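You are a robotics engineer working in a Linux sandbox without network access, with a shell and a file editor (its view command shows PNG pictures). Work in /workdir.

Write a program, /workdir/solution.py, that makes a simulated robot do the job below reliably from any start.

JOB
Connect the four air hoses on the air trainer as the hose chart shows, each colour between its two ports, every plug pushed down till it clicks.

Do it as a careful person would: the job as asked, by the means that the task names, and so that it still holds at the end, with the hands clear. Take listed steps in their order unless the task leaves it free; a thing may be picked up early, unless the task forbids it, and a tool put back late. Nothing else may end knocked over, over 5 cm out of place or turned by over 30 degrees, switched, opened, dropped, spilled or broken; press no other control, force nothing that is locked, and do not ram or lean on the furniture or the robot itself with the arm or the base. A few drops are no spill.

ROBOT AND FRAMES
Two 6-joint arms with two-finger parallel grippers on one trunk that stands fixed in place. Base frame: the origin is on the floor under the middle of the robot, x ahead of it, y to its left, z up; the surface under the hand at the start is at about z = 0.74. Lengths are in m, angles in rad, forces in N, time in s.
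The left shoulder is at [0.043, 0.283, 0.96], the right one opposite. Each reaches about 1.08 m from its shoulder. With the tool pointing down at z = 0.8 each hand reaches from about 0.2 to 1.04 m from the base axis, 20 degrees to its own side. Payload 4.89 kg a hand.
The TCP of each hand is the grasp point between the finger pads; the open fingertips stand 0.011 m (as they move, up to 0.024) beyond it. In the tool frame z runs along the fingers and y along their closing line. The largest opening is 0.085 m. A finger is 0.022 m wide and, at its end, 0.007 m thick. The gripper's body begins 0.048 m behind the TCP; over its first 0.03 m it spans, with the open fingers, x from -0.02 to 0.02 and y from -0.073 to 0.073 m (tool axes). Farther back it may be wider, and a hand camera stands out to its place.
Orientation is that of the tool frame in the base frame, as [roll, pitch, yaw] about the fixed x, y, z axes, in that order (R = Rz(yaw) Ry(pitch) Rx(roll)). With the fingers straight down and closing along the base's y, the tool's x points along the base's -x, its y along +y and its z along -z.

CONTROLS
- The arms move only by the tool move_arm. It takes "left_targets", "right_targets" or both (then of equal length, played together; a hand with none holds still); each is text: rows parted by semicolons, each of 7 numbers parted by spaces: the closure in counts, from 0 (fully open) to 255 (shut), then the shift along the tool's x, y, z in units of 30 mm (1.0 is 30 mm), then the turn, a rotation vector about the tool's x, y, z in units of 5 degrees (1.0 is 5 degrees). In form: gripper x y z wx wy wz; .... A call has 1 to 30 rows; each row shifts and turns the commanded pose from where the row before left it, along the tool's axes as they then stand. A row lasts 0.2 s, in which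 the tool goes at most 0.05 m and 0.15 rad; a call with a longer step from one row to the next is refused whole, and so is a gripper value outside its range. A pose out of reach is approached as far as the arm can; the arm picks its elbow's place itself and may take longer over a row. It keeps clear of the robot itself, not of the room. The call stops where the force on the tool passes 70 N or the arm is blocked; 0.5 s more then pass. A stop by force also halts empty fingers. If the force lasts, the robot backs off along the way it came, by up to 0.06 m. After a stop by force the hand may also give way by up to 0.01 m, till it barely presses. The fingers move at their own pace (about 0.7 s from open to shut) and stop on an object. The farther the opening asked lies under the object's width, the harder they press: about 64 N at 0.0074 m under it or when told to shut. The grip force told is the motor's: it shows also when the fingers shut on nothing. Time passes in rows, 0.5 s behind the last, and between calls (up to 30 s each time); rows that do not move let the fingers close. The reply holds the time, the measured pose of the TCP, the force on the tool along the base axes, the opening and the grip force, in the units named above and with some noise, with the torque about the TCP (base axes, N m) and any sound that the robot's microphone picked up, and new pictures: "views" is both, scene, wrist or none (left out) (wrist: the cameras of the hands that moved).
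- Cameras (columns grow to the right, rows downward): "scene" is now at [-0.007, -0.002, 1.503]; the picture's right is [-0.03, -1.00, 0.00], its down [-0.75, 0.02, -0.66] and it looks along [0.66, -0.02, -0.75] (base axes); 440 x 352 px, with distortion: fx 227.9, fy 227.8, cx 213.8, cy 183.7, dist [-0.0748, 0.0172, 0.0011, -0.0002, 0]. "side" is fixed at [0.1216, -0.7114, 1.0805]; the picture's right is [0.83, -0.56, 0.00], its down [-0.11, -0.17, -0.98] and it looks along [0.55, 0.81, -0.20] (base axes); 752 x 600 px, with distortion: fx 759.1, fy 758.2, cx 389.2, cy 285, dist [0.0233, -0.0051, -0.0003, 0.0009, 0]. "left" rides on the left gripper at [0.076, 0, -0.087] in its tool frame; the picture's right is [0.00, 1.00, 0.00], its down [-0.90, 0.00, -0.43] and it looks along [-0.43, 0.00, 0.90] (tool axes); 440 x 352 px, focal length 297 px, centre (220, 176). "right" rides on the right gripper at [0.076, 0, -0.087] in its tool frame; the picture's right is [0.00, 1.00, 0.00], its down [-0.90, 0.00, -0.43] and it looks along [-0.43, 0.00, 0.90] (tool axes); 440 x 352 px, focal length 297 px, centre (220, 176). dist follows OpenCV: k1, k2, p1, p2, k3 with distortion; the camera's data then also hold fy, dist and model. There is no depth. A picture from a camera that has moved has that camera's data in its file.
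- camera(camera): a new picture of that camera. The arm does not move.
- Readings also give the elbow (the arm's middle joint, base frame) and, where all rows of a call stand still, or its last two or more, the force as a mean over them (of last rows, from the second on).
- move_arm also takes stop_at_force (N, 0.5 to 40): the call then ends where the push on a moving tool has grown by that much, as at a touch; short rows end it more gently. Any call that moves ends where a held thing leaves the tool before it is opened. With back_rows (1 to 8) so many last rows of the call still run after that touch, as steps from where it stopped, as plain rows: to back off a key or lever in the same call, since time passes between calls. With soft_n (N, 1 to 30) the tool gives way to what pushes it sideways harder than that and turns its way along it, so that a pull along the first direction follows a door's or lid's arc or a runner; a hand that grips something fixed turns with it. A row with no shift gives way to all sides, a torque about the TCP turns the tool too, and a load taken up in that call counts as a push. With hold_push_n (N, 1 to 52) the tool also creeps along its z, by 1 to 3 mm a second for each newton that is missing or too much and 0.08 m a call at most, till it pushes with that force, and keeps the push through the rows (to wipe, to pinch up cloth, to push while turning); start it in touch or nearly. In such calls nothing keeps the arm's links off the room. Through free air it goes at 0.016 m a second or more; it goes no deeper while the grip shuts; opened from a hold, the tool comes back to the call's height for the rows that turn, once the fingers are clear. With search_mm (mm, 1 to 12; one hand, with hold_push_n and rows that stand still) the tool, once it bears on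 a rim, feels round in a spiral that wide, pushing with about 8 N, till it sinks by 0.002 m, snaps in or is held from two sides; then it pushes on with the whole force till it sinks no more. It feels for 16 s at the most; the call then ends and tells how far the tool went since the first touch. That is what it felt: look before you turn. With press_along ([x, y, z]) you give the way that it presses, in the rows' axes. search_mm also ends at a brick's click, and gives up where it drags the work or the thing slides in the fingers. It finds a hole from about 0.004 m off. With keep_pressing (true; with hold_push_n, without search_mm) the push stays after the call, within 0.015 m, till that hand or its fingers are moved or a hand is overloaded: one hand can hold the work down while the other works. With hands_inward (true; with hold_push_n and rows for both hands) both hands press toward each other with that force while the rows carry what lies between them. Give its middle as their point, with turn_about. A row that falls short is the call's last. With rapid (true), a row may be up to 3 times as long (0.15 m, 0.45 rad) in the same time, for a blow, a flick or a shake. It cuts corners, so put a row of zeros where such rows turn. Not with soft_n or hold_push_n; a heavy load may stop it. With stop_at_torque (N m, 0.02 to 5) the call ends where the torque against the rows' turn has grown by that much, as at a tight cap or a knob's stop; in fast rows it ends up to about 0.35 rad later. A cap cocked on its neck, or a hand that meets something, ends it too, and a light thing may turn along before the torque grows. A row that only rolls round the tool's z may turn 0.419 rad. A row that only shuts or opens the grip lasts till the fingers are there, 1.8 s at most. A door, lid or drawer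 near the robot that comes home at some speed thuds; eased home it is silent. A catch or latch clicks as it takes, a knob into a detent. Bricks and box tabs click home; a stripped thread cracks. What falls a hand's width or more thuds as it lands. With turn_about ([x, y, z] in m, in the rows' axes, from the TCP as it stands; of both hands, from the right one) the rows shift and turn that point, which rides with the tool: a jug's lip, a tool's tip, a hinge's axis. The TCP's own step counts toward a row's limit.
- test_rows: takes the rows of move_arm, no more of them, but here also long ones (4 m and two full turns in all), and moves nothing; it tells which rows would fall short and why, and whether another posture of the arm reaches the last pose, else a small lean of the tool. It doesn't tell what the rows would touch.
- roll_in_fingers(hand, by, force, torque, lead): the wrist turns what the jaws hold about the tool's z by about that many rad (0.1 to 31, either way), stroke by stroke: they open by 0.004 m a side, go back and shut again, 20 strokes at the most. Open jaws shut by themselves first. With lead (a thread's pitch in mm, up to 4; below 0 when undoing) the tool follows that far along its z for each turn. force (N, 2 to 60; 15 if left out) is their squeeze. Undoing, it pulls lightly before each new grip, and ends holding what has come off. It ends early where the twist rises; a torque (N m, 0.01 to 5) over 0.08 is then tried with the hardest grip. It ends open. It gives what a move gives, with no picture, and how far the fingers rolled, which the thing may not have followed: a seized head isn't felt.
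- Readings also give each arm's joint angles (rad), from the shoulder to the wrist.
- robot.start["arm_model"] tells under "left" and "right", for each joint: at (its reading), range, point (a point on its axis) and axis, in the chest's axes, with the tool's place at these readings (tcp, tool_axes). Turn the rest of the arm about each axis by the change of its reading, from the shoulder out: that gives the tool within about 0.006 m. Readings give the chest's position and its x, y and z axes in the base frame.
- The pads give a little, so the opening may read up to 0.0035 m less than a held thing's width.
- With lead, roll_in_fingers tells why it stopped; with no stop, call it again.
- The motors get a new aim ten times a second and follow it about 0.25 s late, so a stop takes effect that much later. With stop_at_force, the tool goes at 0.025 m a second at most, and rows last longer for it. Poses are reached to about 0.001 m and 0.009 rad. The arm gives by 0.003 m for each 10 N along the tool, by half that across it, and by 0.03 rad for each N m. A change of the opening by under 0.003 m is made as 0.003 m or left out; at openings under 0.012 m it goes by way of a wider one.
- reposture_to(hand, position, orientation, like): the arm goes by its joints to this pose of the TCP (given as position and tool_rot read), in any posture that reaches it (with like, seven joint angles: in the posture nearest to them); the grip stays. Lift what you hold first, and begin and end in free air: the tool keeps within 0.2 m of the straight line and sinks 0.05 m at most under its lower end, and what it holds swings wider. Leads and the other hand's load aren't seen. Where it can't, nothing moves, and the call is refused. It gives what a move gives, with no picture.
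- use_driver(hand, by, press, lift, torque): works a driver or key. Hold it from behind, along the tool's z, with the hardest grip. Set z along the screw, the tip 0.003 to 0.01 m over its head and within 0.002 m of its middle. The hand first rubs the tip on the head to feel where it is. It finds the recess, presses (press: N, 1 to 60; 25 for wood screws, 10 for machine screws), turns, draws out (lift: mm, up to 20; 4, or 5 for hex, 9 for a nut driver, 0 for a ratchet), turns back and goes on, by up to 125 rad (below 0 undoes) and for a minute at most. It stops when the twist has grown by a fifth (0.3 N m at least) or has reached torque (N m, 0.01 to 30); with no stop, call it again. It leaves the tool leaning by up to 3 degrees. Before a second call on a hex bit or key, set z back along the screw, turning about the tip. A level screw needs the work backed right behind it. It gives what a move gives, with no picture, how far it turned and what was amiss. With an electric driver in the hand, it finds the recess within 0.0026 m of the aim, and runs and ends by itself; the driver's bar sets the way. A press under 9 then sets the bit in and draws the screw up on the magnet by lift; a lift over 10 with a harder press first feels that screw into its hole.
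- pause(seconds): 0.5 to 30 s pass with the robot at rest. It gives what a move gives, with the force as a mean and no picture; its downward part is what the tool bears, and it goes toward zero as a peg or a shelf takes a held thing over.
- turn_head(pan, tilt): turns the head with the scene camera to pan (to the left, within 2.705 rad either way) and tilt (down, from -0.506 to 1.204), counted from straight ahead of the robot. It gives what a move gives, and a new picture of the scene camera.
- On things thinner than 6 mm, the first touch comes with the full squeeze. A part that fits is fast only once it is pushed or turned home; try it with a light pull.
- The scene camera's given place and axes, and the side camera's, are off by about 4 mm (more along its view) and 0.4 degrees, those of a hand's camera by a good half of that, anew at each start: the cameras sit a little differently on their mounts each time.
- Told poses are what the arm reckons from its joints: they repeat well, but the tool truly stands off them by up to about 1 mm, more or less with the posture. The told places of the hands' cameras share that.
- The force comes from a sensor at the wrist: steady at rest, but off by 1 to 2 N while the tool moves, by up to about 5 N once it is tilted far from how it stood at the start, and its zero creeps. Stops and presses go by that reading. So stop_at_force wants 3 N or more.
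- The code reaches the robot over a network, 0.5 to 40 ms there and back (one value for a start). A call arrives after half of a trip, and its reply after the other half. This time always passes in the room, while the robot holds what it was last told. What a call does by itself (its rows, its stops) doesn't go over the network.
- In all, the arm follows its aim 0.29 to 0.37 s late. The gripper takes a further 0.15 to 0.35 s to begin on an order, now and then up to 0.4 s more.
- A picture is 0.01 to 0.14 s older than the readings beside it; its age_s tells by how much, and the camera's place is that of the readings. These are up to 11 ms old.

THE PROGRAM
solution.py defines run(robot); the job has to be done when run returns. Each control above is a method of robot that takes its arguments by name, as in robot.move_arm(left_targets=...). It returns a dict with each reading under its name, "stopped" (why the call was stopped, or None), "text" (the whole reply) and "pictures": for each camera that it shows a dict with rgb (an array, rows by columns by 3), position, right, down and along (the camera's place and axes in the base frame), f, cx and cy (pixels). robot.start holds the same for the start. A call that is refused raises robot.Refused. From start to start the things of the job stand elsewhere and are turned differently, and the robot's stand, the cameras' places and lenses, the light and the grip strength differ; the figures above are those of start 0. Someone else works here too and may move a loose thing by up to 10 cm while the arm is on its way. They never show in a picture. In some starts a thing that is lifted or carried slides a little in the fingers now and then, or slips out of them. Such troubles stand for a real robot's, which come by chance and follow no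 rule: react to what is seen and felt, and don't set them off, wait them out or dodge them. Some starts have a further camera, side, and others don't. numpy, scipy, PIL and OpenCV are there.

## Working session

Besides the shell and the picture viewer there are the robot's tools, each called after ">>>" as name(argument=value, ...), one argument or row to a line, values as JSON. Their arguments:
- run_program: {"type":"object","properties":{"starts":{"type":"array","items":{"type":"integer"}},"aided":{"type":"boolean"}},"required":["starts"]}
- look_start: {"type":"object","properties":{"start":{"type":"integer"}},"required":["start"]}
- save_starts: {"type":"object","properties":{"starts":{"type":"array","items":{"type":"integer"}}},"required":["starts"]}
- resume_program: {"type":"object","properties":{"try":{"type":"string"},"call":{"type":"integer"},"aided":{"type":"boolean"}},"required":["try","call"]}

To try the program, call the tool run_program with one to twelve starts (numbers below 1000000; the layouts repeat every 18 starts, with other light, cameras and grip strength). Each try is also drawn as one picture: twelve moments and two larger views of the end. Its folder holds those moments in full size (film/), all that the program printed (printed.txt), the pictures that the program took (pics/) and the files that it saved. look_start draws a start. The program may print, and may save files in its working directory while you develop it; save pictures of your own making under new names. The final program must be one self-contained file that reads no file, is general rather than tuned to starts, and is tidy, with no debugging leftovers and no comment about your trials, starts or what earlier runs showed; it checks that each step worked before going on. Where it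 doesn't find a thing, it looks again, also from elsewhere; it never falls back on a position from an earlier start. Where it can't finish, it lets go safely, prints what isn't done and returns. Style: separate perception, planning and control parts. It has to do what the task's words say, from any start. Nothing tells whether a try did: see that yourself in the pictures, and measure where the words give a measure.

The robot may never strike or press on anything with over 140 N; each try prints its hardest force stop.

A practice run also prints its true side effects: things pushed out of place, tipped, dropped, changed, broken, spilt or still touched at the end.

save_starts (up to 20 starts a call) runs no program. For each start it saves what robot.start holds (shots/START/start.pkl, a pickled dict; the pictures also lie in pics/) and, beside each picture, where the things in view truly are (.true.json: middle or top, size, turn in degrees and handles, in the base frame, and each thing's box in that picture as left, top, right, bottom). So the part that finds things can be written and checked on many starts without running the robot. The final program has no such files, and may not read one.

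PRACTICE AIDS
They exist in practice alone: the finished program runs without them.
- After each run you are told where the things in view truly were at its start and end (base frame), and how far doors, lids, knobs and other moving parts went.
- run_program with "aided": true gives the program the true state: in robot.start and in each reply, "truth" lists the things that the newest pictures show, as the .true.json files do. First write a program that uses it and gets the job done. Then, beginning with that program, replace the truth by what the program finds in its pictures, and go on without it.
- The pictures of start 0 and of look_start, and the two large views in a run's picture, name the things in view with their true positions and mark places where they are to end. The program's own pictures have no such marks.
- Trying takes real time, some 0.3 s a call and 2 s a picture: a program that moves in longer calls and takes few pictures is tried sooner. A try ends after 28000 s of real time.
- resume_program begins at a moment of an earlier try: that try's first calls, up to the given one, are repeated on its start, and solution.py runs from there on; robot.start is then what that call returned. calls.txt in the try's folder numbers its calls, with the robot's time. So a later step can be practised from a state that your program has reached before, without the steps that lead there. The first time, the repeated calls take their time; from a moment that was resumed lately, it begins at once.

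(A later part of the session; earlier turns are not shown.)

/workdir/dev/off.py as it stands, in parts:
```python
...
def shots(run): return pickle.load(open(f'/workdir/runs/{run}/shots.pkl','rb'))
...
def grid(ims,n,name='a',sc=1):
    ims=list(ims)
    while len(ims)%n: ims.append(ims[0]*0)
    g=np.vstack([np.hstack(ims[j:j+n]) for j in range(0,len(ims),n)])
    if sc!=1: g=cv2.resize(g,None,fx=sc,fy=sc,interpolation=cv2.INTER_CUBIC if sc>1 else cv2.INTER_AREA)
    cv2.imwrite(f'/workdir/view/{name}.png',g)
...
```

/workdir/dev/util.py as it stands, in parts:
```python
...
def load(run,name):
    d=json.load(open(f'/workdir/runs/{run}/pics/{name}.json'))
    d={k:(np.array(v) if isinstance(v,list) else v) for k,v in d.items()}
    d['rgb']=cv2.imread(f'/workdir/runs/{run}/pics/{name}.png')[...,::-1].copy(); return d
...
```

```bash
cd /workdir/dev && cat parts/p5_arm.py parts/p7_rig.py dbg.py e5.py off.py m.py
```

```text
# ======================================================================================
# Planning
# ======================================================================================

# ---- reach and clearance ----

def hand_spheres(opening):
    """Rows of x, y, z and radius in the tool frame: those of the fingers, and of the rest."""
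    tip, inner = fingertip_reach(opening), opening / 2
    fingers = [(x, side * (inner + depth * (FINGER_THICKNESS + 0.16 * back)), tip - back, 0)
               for side in (-1, 1) for depth in (0, 1) for back in (0, 0.009, 0.018, 0.028, 0.037)
               for x in np.linspace(-FINGER_HALF_WIDTH, FINGER_HALF_WIDTH, 4)]
    rest = [(0, 0, -0.105, 0.038), (0, 0, -0.14, 0.04), (0.08, 0, -0.091, 0.021),
            (0.055, 0, -0.105, 0.009)]
    for side in (-1, 1):
        rest += [(0, side * (inner + 0.012), tip - 0.046, 0.015),
                 (0, side * (inner + 0.027), tip - 0.063, 0.016),
                 (0, side * 0.052, -0.064, 0.021), (0, side * 0.02, -0.068, 0.023),
                 (-0.042, side * 0.011, -0.086, 0.017), (-0.042, side * 0.011, -0.102, 0.017)]
    return np.array(fingers), np.array(rest)


def place_spheres(poses, spheres):
    centres = np.einsum("nij,kj->nki", poses[:, :3, :3], spheres[:, :3]) + poses[:, None, :3, 3]
    return np.concatenate([centres, np.broadcast_to(spheres[:, 3:], (*centres.shape[:2], 1))], -1)


def sphere_gap(first, second):
    """For each set of spheres in first, the least gap to the matching (or only) set in second."""
    apart = np.linalg.norm(first[..., :, None, :3] - second[..., None, :, :3], axis=-1)
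    return (apart - first[..., :, None, 3] - second[..., None, :, 3]).min(axis=(-1, -2))


def room_gap(spheres, more_boxes=()):
    """For each set of spheres, the least gap to the table and to what stands fixed on it."""
    centres = spheres[..., :3]
    boxes = (*TRAINER.values(), *KEEP_OUT, *more_boxes)
    distance = np.minimum(np.minimum(centres[..., 2], chart_distance(centres)),
                          box_distance(centres, boxes))
    return (distance - spheres[..., 3]).min(axis=-1)


class Arm:
    """Inverse kinematics of one arm, with its elbow up and its wrist ahead of its forearm."""

    def __init__(self, model, chest):
        points, axes = np.array(model["point"]), np.array(model["axis"])
        across = unit(axes[1])

        def in_plane(vector):
            return np.linalg.norm(vector - (vector @ across) * across)

        self.base = apply(chest, points[0])
        self.facing = np.arctan2(chest[1, 0], chest[0, 0])
        self.upper_arm = in_plane(points[3] - points[1])
        self.forearm = in_plane(points[4] - points[3])
        self.wrist_offset = (points[5] - points[0]) @ across
        self.wrist_link = abs((points[6] - points[5]) @ unit(axes[5]))
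        self.hand_length = abs((np.array(model["tcp"]) - points[6]) @ unit(axes[6]))
        self.ranges = np.array(model["range"])

    def heading(self, poses):
        wrist = poses[..., :3, 3] - self.hand_length * poses[..., :3, 2] - self.base
        sideways = self.wrist_offset / np.hypot(wrist[..., 0], wrist[..., 1])
        return np.arctan2(wrist[..., 1], wrist[..., 0]) - np.arcsin(np.clip(sideways, -1, 1))

    def solve(self, poses):
        """For each pose, the least angle left to a joint's end or a singularity, and the links.

        The links are spheres as in hand_spheres: 5 of the upper arm, 6 of the forearm, then
        those of the wrist.
        """
        def dot(first, second):
            return (first * second).sum(axis=-1)

        heading = self.heading(poses)
        ahead = np.stack([np.cos(heading), np.sin(heading), 0 * heading], axis=-1)
        across = np.cross(UP, ahead)
        tool_x, tool_z = poses[:, :3, 0], poses[:, :3, 2]
        wrist = poses[:, :3, 3] - self.hand_length * tool_z
        link = unit(np.cross(tool_z, across))
        knuckle = wrist - self.wrist_link * link
        out, rise = dot(knuckle - self.base, ahead), knuckle[:, 2] - self.base[2]
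        bend = np.arccos(np.clip((out ** 2 + rise ** 2 - self.upper_arm ** 2 - self.forearm ** 2)
                                 / (2 * self.upper_arm * self.forearm), -1, 1))
        lift = np.arctan2(out, rise) - np.arctan2(self.forearm * np.sin(bend),
                                                  self.upper_arm + self.forearm * np.cos(bend))
        pitch = lift + bend - np.arctan2(-link[:, 2], dot(link, ahead))
        roll = np.arctan2(dot(np.cross(-link, tool_x), tool_z), dot(-link, tool_x))
        spare = [np.minimum(angle - self.ranges[joint, 0], self.ranges[joint, 1] - angle)
                 for joint, angle in ((1, lift), (3, bend), (4, pitch), (6, roll))]
        spare += [bend - 0.25, np.arccos(np.minimum(np.abs(dot(tool_z, across)), 1)) - 0.3]

        inward = self.wrist_offset * across
        elbow = self.base + self.upper_arm * (np.sin(lift)[:, None] * ahead + np.cos(lift)[:, None] * UP)
        chain = [(self.base + inward, elbow + inward, 5, 0.065), (elbow, knuckle - inward, 6, 0.05),
                 (knuckle - 1.15 * inward, knuckle, 4, 0.05), (knuckle - 0.015 * link, wrist, 3, 0.05),
                 (wrist - 0.015 * tool_z, wrist + 0.07 * tool_z, 3, 0.048)]
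        links = [np.column_stack([start + share * (end - start), np.full(len(poses), radius)])
                 for start, end, count, radius in chain for share in np.linspace(0, 1, count)]
        return np.min(spare, axis=0), np.stack(links, axis=1)

    def spheres(self, pose, opening):
        """All spheres of the arm and its hand at one pose."""
        fingers, rest = hand_spheres(opening)
        hand = place_spheres(pose[None], np.vstack([fingers[::7] + [0, 0, 0, 0.01], rest]))
        return np.vstack([self.solve(pose[None])[1][0], hand[0]])

    def feasible(self, poses, opening, finger_gap=0.004, other_arm=None, more_boxes=()):
        """Which poses are in reach and clear of the room, the arm itself and the other arm."""
        poses = np.asarray(poses)
        spare, links = self.solve(poses)
        fingers, rest = (place_spheres(poses, spheres) for spheres in hand_spheres(opening))
        good = ((spare > 0.1) & (room_gap(fingers, more_boxes) >= finger_gap)
                & (room_gap(rest, more_boxes) > 0.005) & (room_gap(links[:, 5:], more_boxes) > 0.02)
                & (sphere_gap(rest, links[:, :10]) > 0.015))
        if other_arm is not None:
            good &= sphere_gap(np.concatenate([links, rest, fingers[:, ::7]], axis=1), other_arm) > 0.025
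        return good

    def line(self, start, goal):
        """Poses on a straight line to goal, twisting the way round that the wrist can."""
        swings, twists = [], []
        for pose in (start, goal):
            tool_z = pose[:3, 2]
            swing = unit(np.cross(-UP, tool_z)) * np.arccos(np.clip(-tool_z[2], -1, 1))
            back = -turn(-swing) @ pose[:3, 0]
            heading = self.heading(pose)
            swings.append(swing)
            twists.append(heading + wrap(np.arctan2(back[1], back[0]) - heading))
        angle = np.linalg.norm(swings[1] - swings[0]) + abs(twists[1] - twists[0])
        count = int(max(np.linalg.norm(goal[:3, 3] - start[:3, 3]) / 0.008, angle / 0.03)) + 1
        share = np.arange(1, count + 1)[:, None] / count
        twist = twists[0] + share * (twists[1] - twists[0])
        poses = np.tile(np.eye(4), (count, 1, 1))
        poses[:, :3, :3] = (turn(swings[0] + share * (swings[1] - swings[0])) @ turn(twist * UP)
                            @ np.diag([-1.0, 1.0, -1.0]))
        poses[:, :3, 3] = start[:3, 3] + share * (goal[:3, 3] - start[:3, 3])
        return poses

    def through(self, poses):
        return np.concatenate([self.line(start, goal) for start, goal in zip(poses, poses[1:])])

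    def route(self, start, goal, opening, other_arm):
        """A clear way from start to goal, or None; it keeps over the hoses where it can."""
        def raised(pose, height):
            return shifted(pose, max(0.0, height - pose[2, 3]) * UP)

        low = min(start[2, 3], goal[2, 3])
        near = np.linalg.norm(goal[:3, 3] - start[:3, 3]) < 0.04
        detours = [[]] if near or low >= 0.15 else []
        for height in (0.15, 0.22, 0.30, 0.38):
            detours.append([raised(start, height), raised(goal, height)])
        upright = turn(self.facing * UP) @ np.diag([-1.0, 1.0, -1.0])
        for height, out in itertools.product((0.25, 0.38), (0.5, 0.4)):
            middle = (start[:3, 3] + goal[:3, 3]) / 2
            home = make_pose([self.base[0] + out, middle[1], height], upright)
            detours += [[raised(start, 0.15), home, raised(goal, 0.15)], [home]]
        for detour in detours:
            way = self.through([start, *detour, goal])
            if self.feasible(way[2::2] if len(way) > 4 else way[-1:], opening, other_arm=other_arm).all():
                return way
        return None


# ---- where to look from ----

def view_pose(target, heading, lean, distance, twist=0.0):
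    """The tool pose whose camera sees target above the fingers, from this distance.

    The line of sight goes along heading and leans from straight down by lean; twist turns the
    hand about that line.
    """
    sight = np.sin(lean) * level(heading) - np.cos(lean) * UP
    camera_side = turn(-twist * sight) @ (-np.cos(lean) * level(heading) - np.sin(lean) * UP)
    aim = turn([0, 0.16, 0]) @ CAMERA_LOOK
    axes = axes_from(sight, camera_side) @ axes_from(aim, [1, 0, 0]).T
    return make_pose(target - distance * sight - axes @ CAMERA_PLACE, axes)


# ======================================================================================
# Control
# ======================================================================================

class Rig:
    """The robot's hands and cameras, worked in the trainer's frame."""

    def __init__(self, robot):
        self.robot = robot
        self.reading = robot.start
        self.closure = {hand: self.counts(self.opening(hand)) for hand in HANDS}
        self.mounts = {hand: np.eye(4) for hand in HANDS}   # true camera pose in the told one
        self.sounds = ""
        self.set_frame(make_pose([0.8, 0, ROUGH_TABLE_HEIGHT], np.eye(3)))

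    def set_frame(self, trainer_pose):
        """Work from now on in the frame that has this pose in the robot's base frame."""
        self.frame, self.from_base = trainer_pose, np.linalg.inv(trainer_pose)
        start = self.robot.start
        chest = self.from_base @ make_pose(start["chest position"], np.transpose(start["chest axes"]))
        self.arms = {hand: Arm(start["arm_model"][hand], chest) for hand in HANDS}

    def pose(self, hand):
        axes = Rotation.from_euler("xyz", self.reading[hand + "_tool_rot"]).as_matrix()
        return self.from_base @ make_pose(self.reading[hand + "_position"], axes)

    def opening(self, hand):
        return float(np.clip(self.reading[hand + "_finger_gap"], 0, FULL_OPENING))

    def force(self, hand):
        force = self.reading.get(hand + "_mean force", self.reading[hand + "_force"])
        return self.from_base[:3, :3] @ force

    def spheres(self, hand):
        return self.arms[hand].spheres(self.pose(hand), self.opening(hand))

    @staticmethod
    def counts(opening):
        return int(round(255 * (1 - opening / FULL_OPENING)))

    def play(self, hand, steps, **options):
        """Play steps (shift and turn in the tool frame); tells why it was stopped, if it was."""
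        for first in range(0, len(steps), 30):
            rows = "; ".join(
                f"{self.closure[hand]} "
                + " ".join(f"{value:.4f}" for value in (*step[:3] / 0.03, *np.degrees(step[3:]) / 5))
                for step in steps[first:first + 30])
            self.reading = self.robot.move_arm(**{hand + "_targets": rows}, **options)
            self.sounds += str(self.reading.get("heard") or "")
            if self.reading["stopped"]:
                return self.reading["stopped"]
        return None

    def follow(self, hand, way, pace=0.04, rest=2, **options):
        """Go along a dense list of poses by about pace a row, then stand for some rows."""
        def step_between(start, goal):
            change = np.linalg.inv(start) @ goal
            return np.concatenate([change[:3, 3], rotation_vector(change[:3, :3])])

        def rows_for(step):
            return max(np.linalg.norm(step[:3]) / pace, np.linalg.norm(step[3:]) / min(0.14, 7 * pace))

        steps, last = [], self.pose(hand)
        for index, pose in enumerate(way):
            if index + 1 < len(way) and rows_for(step_between(last, way[index + 1])) <= 1:
                continue
            step = step_between(last, pose)
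            count = max(1, int(np.ceil(rows_for(step))))
            part = step / count
            steps += [np.concatenate([turn(-done * part[3:]) @ part[:3], part[3:]]) for done in range(count)]
            last = pose
        return self.play(hand, steps + [np.zeros(6)] * rest, **options)

    def go_straight(self, hand, goal, pace=0.04, **options):
        return self.follow(hand, self.arms[hand].line(self.pose(hand), goal), pace, **options)

    def nudge(self, hand, shift, pace, rest=2, **options):
        """Shift the commanded pose, which under load is not the measured one."""
        count = max(1, int(np.ceil(np.linalg.norm(shift) / pace)))
        step = np.concatenate([self.pose(hand)[:3, :3].T @ shift / count, np.zeros(3)])
        return self.play(hand, [step] * count + [np.zeros(6)] * rest, **options)

    def route(self, hand, goal):
        return self.arms[hand].route(self.pose(hand), goal, self.opening(hand), self.spheres(OTHER[hand]))

    def travel(self, hand, goals, opening=None):
        """Take the empty hand to the first of the goals that it can get to; tells if it did."""
        for goal in goals:
            wide = max(self.opening(hand), opening or 0)
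            if not self.arms[hand].feasible([goal], wide, other_arm=self.spheres(OTHER[hand]))[0]:
                continue
            way = self.route(hand, goal)
            if way is None:
                continue
            if opening is not None:
                self.closure[hand] = self.counts(opening)
            self.follow(hand, way, rest=2 if len(way) > 20 else 5)
            if np.linalg.norm(self.pose(hand)[:3, 3] - goal[:3, 3]) < 0.01:
                return True
        return False

    def park(self, hand):
        arm = self.arms[hand]
        upright = turn(arm.facing * UP) @ np.diag([-1.0, 1.0, -1.0])
        goals = [make_pose(arm.base + upright @ [-out, SIDE[hand] * aside, -rise], upright)
                 for out, aside, rise in ((0.36, 0.06, 0.15), (0.36, 0.06, 0.22), (0.33, -0.02, 0.2))]
        if any(np.linalg.norm(self.pose(hand)[:3, 3] - goal[:3, 3]) < 0.01 for goal in goals):
            return True
        return self.travel(hand, goals)

    def set_opening(self, hand, opening):
        self.closure[hand] = self.counts(opening)
        self.play(hand, [np.zeros(6)] * 2)

    def shoot(self, camera):
        return self.robot.camera(camera=camera)["pictures"][camera]

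    def picture(self, hand):
        data = self.shoot(hand)
        pose = self.from_base @ told_camera_pose(data) @ self.mounts[hand]
        return Picture(data, pose, self.pose(hand), self.opening(hand))



# ---- development hooks ----
import pickle, time
np.set_printoptions(precision=4, suppress=True, linewidth=200)
SHOTS=[]
_shoot=Rig.shoot
def shoot(self,camera):
    rep=self.robot.camera(camera=camera); d=rep['pictures'][camera]
    import traceback
    tag='/'.join(f.name for f in traceback.extract_stack()[-5:-1] if f.name not in ('<module>','<listcomp>','picture'))
    SHOTS.append(dict(camera=camera,data=d,frame=self.frame.copy(),mounts={k:v.copy() for k,v in self.mounts.items()},tag=tag,t=self.reading['t'],
        tools={h:self.frame@self.pose(h) for h in HANDS},openings={h:self.opening(h) for h in HANDS},truth=rep.get('truth')))
    return d
Rig.shoot=shoot
_play=Rig.play
def play(self,hand,steps,**o):
    r=_play(self,hand,steps,**o)
    if r: print('   STOP',self.reading['t'],hand,r[:200])
    for l in self.reading['text'].split('\n'):
        if 'out of reach' in l or 'heard' in l or 'clear' in l: print('   NOTE',self.reading['t'],l[:200])
    return r
Rig.play=play
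def dump():
    pickle.dump(SHOTS,open('shots.pkl','wb'))
def run(robot):
    rig=Rig(robot); t0=time.time()
    try:
        d=robot.start['pictures']['scene']
        T,m=find_trainer(Picture(d,told_camera_pose(d)),[0.75,0],0.3,0.74); rig.set_frame(T)
        for h in HANDS: print('park',rig.park(h),rig.reading[h+'_joint angles'])
        for h in HANDS:
            s=SIDE[h]
            for y,hd,ln,ds in ((0.08,0,30,0.28),(0.03,-55,45,0.23),(0.05,45,40,0.23),(0,0,60,0.2)):
                ok=rig.travel(h,[view_pose(np.array([0,y*s,0.04]),np.radians(hd*s),np.radians(l),ds) for l in (ln,ln+10,ln+20)])
                print(h,hd,ok,rig.reading['t'],rig.reading[h+'_joint angles'])
                if ok: rig.picture(h)
            if h=='left':
                print('chart',rig.travel(h,[view_pose(CHART_FOOT+0.2*CHART_SLOPE,0,np.radians(65),0.36)])); rig.picture(h)
            print('over',rig.travel(h,[view_pose(np.array([-0.2,0.17*s,0]),0,np.radians(l),0.42) for l in (15,22,30)])); rig.picture(h)
            print('park',rig.park(h))
    finally:
        dump(); print('real',time.time()-t0)
import glob,pickle,time,sys
exec(''.join(open(f).read() for f in sorted(glob.glob('/workdir/dev/parts/p*.py'))))
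np.set_printoptions(precision=4, suppress=True, linewidth=200)
def shots(run): return pickle.load(open(f'/workdir/runs/{run}/shots.pkl','rb'))
def pic(s,frame=None,mounts=None):
    F=np.linalg.inv(s['frame'] if frame is None else frame); m=(mounts or s['mounts']); h=s['camera']
    return Picture(s['data'],F@told_camera_pose(s['data'])@m[h],F@s['tools'][h],s['openings'][h])
def grid(ims,n,name='a',sc=1):
    ims=list(ims)
    while len(ims)%n: ims.append(ims[0]*0)
    g=np.vstack([np.hstack(ims[j:j+n]) for j in range(0,len(ims),n)])
    if sc!=1: g=cv2.resize(g,None,fx=sc,fy=sc,interpolation=cv2.INTER_CUBIC if sc>1 else cv2.INTER_AREA)
    cv2.imwrite(f'/workdir/view/{name}.png',g)
def bgr(p): return np.clip(p.rgb[...,::-1],0,255).astype(np.uint8).copy()
TRUE={0:(.758,0),4:(.708,-.1),5:(.708,0),11:(.858,.05),16:(.758,-.05),10:(.808,-.1),1:(.758,.1),2:(.758,0),3:(.758,0),6:(.708,.05),7:(.758,0),8:(.808,.1),9:(.708,-.05),12:(.758,0),13:(.708,-.1),14:(.758,.1),15:(.808,.05),17:(.708,0)}
def true_frame(st): return make_pose([*TRUE[st%18],.74],np.eye(3))
import sys,cv2,numpy as np
# m.py out scale cols files...
out,sc,n=sys.argv[1],float(sys.argv[2]),int(sys.argv[3])
ims=[]
for f in sys.argv[4:]:
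    im=cv2.imread(f); im=cv2.resize(im,(int(440*sc),int(352*sc)),interpolation=cv2.INTER_CUBIC if sc*440>im.shape[1] else cv2.INTER_AREA)
    cv2.putText(im,f.split('/')[-1][:-4],(5,18),0,0.55,(255,0,255),2); ims.append(im)
while len(ims)%n: ims.append(np.zeros_like(ims[0]))
cv2.imwrite('/workdir/view/'+out+'.png',np.vstack([np.hstack(ims[j:j+n]) for j in range(0,len(ims),n)]))
```

```bash
cd /workdir && ls runs | head -30; cat dev/e4.py dev/base.py; python3 - <<'E'
import pickle
S=pickle.load(open('/workdir/runs/006_start4/shots.pkl','rb'))
print(S[5]['truth'])
E
```

```text
002_start0
003_start0
004_start0
005_start0
006_start0
006_start10
006_start11
006_start16
006_start4
006_start5
def run(robot):
    b=Bot(robot); t0=time.time(); th=np.radians(45); h='left'
    b.grip[h]=255
    cmd=[tool_for(np.array([0.80,0.0465,0.793]),-Z,np.array([-1.,0,0]),th)]
    loc=np.linalg.inv(cmd[0])@[0.80,0.0465,0.793,1]
    def to(S,step=0.01,n=2,**kw):
        T=tool_for(np.array(S),-Z,np.array([-1.,0,0]),th)
        rows=b.rows(h,T,step,T0=cmd[0])+[[255,0,0,0,0,0,0]]*n
        rep=b.play(h,rows,**kw); cmd[0]=T
        if rep['stopped']: cmd[0]=b.T(h)
        return rep
    def show(rep,S):
        F=(np.array(rep.get('left_mean force',rep['left_force']))-F0)
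        print('cmd',(np.array(S)*1000).round(1),'meas',((b.T(h)@loc)[:3]*1000).round(1),'pitch',rep['left_tool_rot'][1],'F',F.round(1),rep.get('heard'),rep['t']); return F
    try:
        F0=np.array(to([0.798,0.045,0.794],n=3)['left_mean force'])
        S=np.array([0.798,0.045,0.790])
        for i in range(16):
            S[2]-=0.0025
            rep=to(S,0.002); F=show(rep,S)
            S[:2]+=F[:2]*0.00015
            if F[2]>52: break
        b.shot(h); plugs(b,'yellow')
        to([0.798,0.045,0.780]); show(b.last,S)
    finally:
        b.save(); print('real',time.time()-t0)
import numpy as np, cv2, pickle, time
from scipy.spatial.transform import Rotation as Rot
np.set_printoptions(precision=4, suppress=True, linewidth=200)
def unit(v):
    v=np.asarray(v,float); return v/np.linalg.norm(v)
def pose(p,R):
    T=np.eye(4); T[:3,:3]=R; T[:3,3]=p; return T
def frame(z,xh):
    z=unit(z); y=unit(np.cross(z,xh)); return np.column_stack([np.cross(y,z),y,z])
CAM_P=np.array([0.076,0,-0.087]); CAM_A=np.array([-0.43,0,0.903])
def look_pose(target,direction,dist,xh):
    """camera looks along direction at target; xh: roughly tool x"""
    F=frame(direction,xh)
    C=frame(CAM_A,[1,0,0])
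    R=F@C.T
    return pose(np.asarray(target)-unit(direction)*dist-R@CAM_P,R)
class Bot:
    def __init__(s,robot):
        s.r=robot; s.last=robot.start; s.grip={'left':0,'right':0}; s.log=[]
        for h in s.grip: s.grip[h]=int(round(max(0,(0.085-s.last[h+'_finger_gap'])/0.085*255)))
    def T(s,h):
        return pose(s.last[h+'_position'],Rot.from_euler('xyz',s.last[h+'_tool_rot']).as_matrix())
    def keep(s,rep,tag=''):
        if 'left_position' in rep: s.last=rep
        s.log.append((tag,rep)); return rep
    def rows(s,h,T1,step=0.04,turn=0.12,T0=None):
        T0=s.T(h) if T0 is None else T0
        w=Rot.from_matrix(T0[:3,:3].T@T1[:3,:3]).as_rotvec(); d=T1[:3,3]-T0[:3,3]
        n=int(max(1,np.ceil(np.linalg.norm(d)/step),np.ceil(np.linalg.norm(w)/turn)))
        out=[]
        for i in range(n):
            R=T0[:3,:3]@Rot.from_rotvec(w*i/n).as_matrix()
            out.append([s.grip[h],*(R.T@d/n/0.03),*(np.degrees(w/n)/5)])
        return out
    def play(s,h,rows,tag='',**kw):
        for i in range(0,len(rows),30):
            txt='; '.join(' '.join(f'{v:.4f}' for v in r) for r in rows[i:i+30])
            k=dict(kw)
            if i+30<len(rows): k.pop('views',None)
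            rep=s.keep(s.r.move_arm(**{h+'_targets':txt},**k),tag)
            if rep['stopped']: print('stopped',rep['stopped']); break
        return rep
    def go(s,h,T,tag='',step=0.04,turn=0.12,**kw):
        rep=s.play(h,s.rows(h,T,step,turn),tag,**kw)
        E=np.linalg.inv(T)@s.T(h)
        print(tag,h,'err',E[:3,3]*1000,np.degrees(Rot.from_matrix(E[:3,:3]).as_rotvec()),'F',rep[h+'_force'],'gap',rep[h+'_finger_gap'],'q',rep[h+'_joint angles'])
        return rep
    def set_grip(s,h,c,n=1,**kw):
        s.grip[h]=c; rep=s.play(h,[[c,0,0,0,0,0,0]]*n,'grip',**kw); print('grip',c,rep[h+'_finger_gap'],rep[h+'_finger_force']); return rep
    def shot(s,c,tag=''):
        return s.keep(s.r.camera(camera=c),tag)
    def save(s):
        pickle.dump(s.log,open('log.pkl','wb'))
Z=np.array([0,0,1.])
def tool_for(S,a,u,th,sa=0.0274,su=-0.0184):
    a=unit(a);u=unit(u-np.dot(u,a)*a)
    x=np.sin(th)*a+np.cos(th)*u; z=np.cos(th)*a-np.sin(th)*u
    return pose(np.asarray(S)-sa*a-su*u,np.column_stack([x,np.cross(z,x),z]))
def plugs(b,c):
    out=[]
    for t in b.last.get('truth',[]):
        if t['name']==c+' hose plug': print('   ',t['centre'],t['tilt'],t['yaw']); out.append(t)
        if t['name']==c+' air hose': print('   hose',t['corners'],t['top_z'])
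    return out
[{'name': 'blue air hose', 'centre': [0.552, -0.104, 0.743], 'corners': [[0.548, -0.239, 0.747], [0.556, 0.031, 0.747], [0.556, 0.031, 0.747], [0.548, -0.239, 0.747]], 'top_z': 0.747}, {'name': 'blue hose plug', 'centre': [0.556, 0.05, 0.747], 'size': [0.015, 0.017, 0.039], 'yaw': -26.0, 'tilt': 90, 'foot_top_z': [0.74, 0.755]}, {'name': 'blue hose plug', 'centre': [0.547, -0.257, 0.747], 'size': [0.015, 0.017, 0.039], 'yaw': -159.0, 'tilt': 90, 'foot_top_z': [0.74, 0.755]}, {'name': 'yellow air hose', 'centre': [0.51, -0.225, 0.743], 'corners': [[0.542, -0.356, 0.747], [0.542, -0.356, 0.747], [0.476, -0.094, 0.747], [0.476, -0.094, 0.747]], 'top_z': 0.747}, {'name': 'yellow hose plug', 'centre': [0.472, -0.076, 0.747], 'size': [0.015, 0.017, 0.039], 'yaw': 84.0, 'tilt': 90, 'foot_top_z': [0.74, 0.755]}, {'name': 'yellow hose plug', 'centre': [0.547, -0.374, 0.747], 'size': [0.015, 0.017, 0.039], 'yaw': 138.0, 'tilt': 90, 'foot_top_z': [0.74, 0.755]}, {'name': 'red air hose', 'centre': [0.6, -0.007, 0.743], 'corners': [[0.596, -0.142, 0.747], [0.604, 0.127, 0.747], [0.604, 0.127, 0.747], [0.596, -0.142, 0.747]], 'top_z': 0.747}, {'name': 'red hose plug', 'centre': [0.605, 0.146, 0.747], 'size': [0.015, 0.017, 0.039], 'yaw': 98.0, 'tilt': 90, 'foot_top_z': [0.74, 0.755]}, {'name': 'red hose plug', 'centre': [0.595, -0.161, 0.747], 'size': [0.015, 0.017, 0.039], 'yaw': 72.0, 'tilt': 90, 'foot_top_z': [0.74, 0.755]}, {'name': 'green air hose', 'centre': [0.482, -0.081, 0.745], 'corners': [[0.491, -0.216, 0.748], [0.491, -0.216, 0.748], [0.463, 0.053, 0.747], [0.463, 0.053, 0.747]], 'top_z': 0.748}, {'name': 'green hose plug', 'centre': [0.46, 0.071, 0.747], 'size': [0.015, 0.017, 0.039], 'yaw': 134.0, 'tilt': 90, 'foot_top_z': [0.74, 0.755]}, {'name': 'green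 hose plug', 'centre': [0.49, -0.234, 0.748], 'size': [0.015, 0.017, 0.039], 'yaw': -91.0, 'tilt': 89, 'foot_top_z': [0.74, 0.755]}, {'name': 'teach pointer', 'centre': [0.552, 0.385, 0.797], 'size': [0.018, 0.018, 0.105], 'yaw': -90.0, 'tilt': 2, 'foot_top_z': [0.744, 0.849]}, {'name': 'mast camera', 'centre': [0.622, 0.385, 0.779], 'size': [0.024, 0.048, 0.07], 'yaw': 0.0, 'tilt': 0, 'foot_top_z': [0.744, 0.814]}, {'name': 'tool holder', 'centre': [0.588, 0.385, 0.754], 'size': [0.044, 0.11, 0.028], 'yaw': -90.0, 'tilt': 0, 'foot_top_z': [0.74, 0.768]}]
```

```bash
cd /workdir/dev && python3 - <<'E'
from off import *
ims=[]
for st in (0,4,16):
    S=shots(f'006_start{st}')
    for i in (5,10):
        ims.append(np.ascontiguousarray(S[i]['data']['rgb'][...,::-1]))
grid(ims,2,'a',1.5)
E
```

```text
(no output)
```

View /workdir/view/a.png

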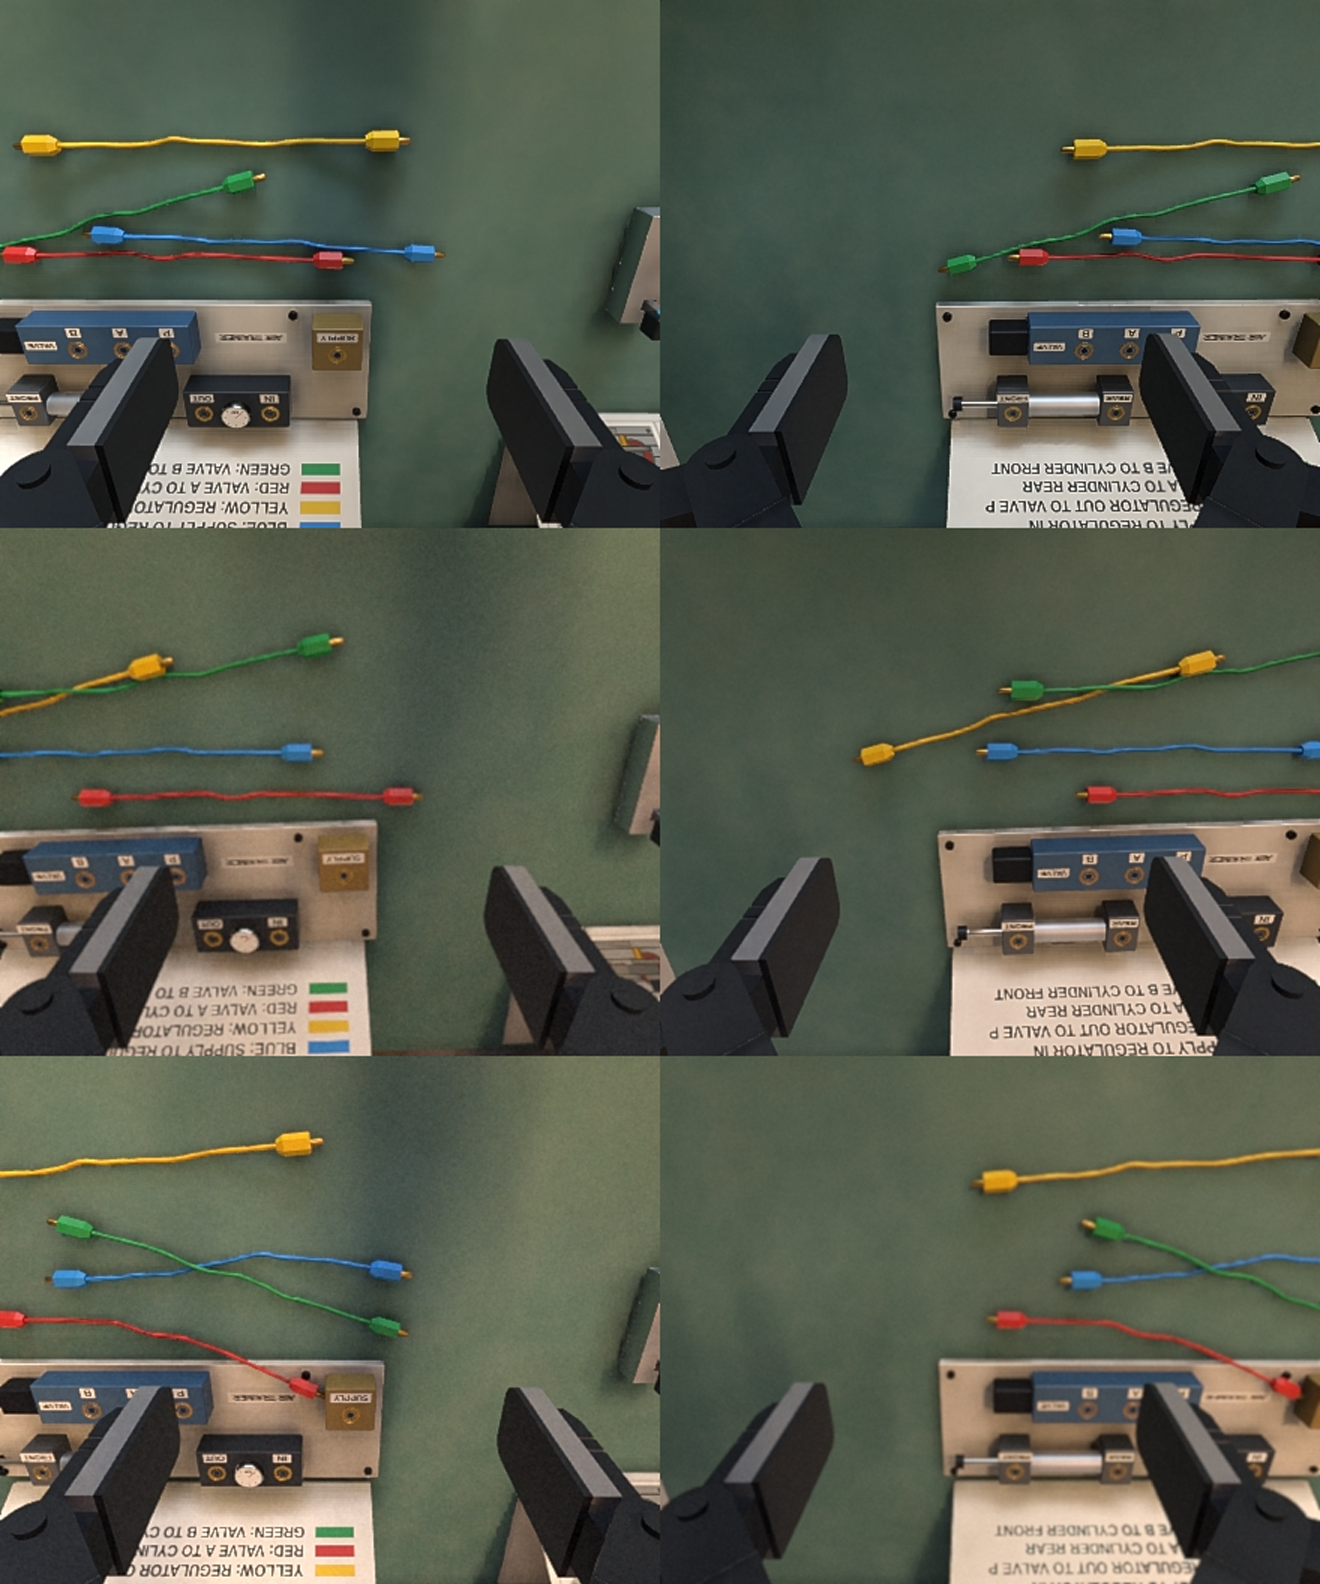

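```bash
cd /workdir && ls runs/003_start0/pics runs/002_start0/pics runs/005_start0/pics | grep png | tr '\n' ' '; python3 dev/m.py a 1.0 3 $(ls runs/003_start0/pics/*.png | head -12); cat dev/e2.py
```

```text
000_left.png 000_right.png 000_scene.png 000_side.png 002_right.png 003_right.png 005_right.png 006_right.png 007_right.png 009_right.png 010_right.png 010_scene.png 011_right.png 015_right.png 017_right.png 020_right.png 025_right.png 028_right.png 031_right.png 032_side.png 000_left.png 000_right.png 000_scene.png 000_side.png 003_left.png 005_left.png 006_left.png 007_left.png 008_left.png 009_side.png 010_left.png 012_side.png 013_left.png 014_side.png 015_left.png 016_side.png 017_left.png 019_side.png 020_left.png 021_left.png 022_side.png 023_left.png 023_scene.png 024_side.png 018_side.png 040_left.png def tool_for(S,a,u,th,sa=0.0274,su=-0.0184):
    a=unit(a);u=unit(u-np.dot(u,a)*a)
    x=np.sin(th)*a+np.cos(th)*u; z=np.cos(th)*a-np.sin(th)*u
    return pose(np.asarray(S)-sa*a-su*u,np.column_stack([x,np.cross(z,x),z]))
def tr(b):
    for t in b.last.get('truth',[]):
        if 'yellow' in t['name']: print('   ',t)
def run(robot):
    b=Bot(robot); t0=time.time(); th=np.radians(45); Z=np.array([0,0,1.])
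    try:
        h='left'
        b.go('right',pose([0.5,-0.4,1.0],frame([0,0,-1],[-1,0,0])))
        a=unit([0.03,-1,0]); S=np.array([0.527,-0.080,0.7475])+0.0085*a
        b.set_grip(h,150)
        b.go(h,tool_for(S+0.08*Z,a,Z,th),'pre',views='wrist')
        b.go(h,tool_for(S+0.01*Z,a,Z,th),'pre2',views='wrist')
        b.go(h,tool_for(S,a,Z,th),'at',stop_at_force=5,views='wrist')
        b.set_grip(h,255,views='wrist'); print(b.last['left_force'])
        b.go(h,tool_for(S+0.08*Z,a,Z,th),'lift',views='wrist'); tr(b)
        b.shot('side')
        b.go(h,tool_for(S+0.12*Z,-Z,a,th),'pitch',views='wrist'); tr(b)
        b.shot('side')
        port=np.array([0.80,0.0465,0.777]); u=np.array([-1.,0,0])
        b.go(h,tool_for(port+0.09*Z,-Z,u,th),'over',views='wrist'); tr(b)
        b.shot('side')
        b.go(h,tool_for(port+0.016*Z,-Z,u,th),'near',views='wrist'); tr(b)
        b.shot('side')
        R=b.T(h)[:3,:3]
        rep=b.play(h,[[255,0,0,0,0,0,0]]*10,'ins',hold_push_n=45,search_mm=6,press_along=list(map(float,R.T@-Z)),views='wrist')
        print(rep['text']); tr(b); b.shot('side')
        b.set_grip(h,170,views='wrist')
        T=b.T(h); T[:3,3]-=T[:3,2]*0.08
        b.go(h,T,'back',views='wrist'); tr(b)
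        b.shot('side')
        b.go(h,look_pose([0.68,0.1,0.78],[0.5,0,-1],0.4,[-1,0,0]),'look',views='both');tr(b)
        b.shot('side')
    finally:
        b.save(); print('real',time.time()-t0)
```

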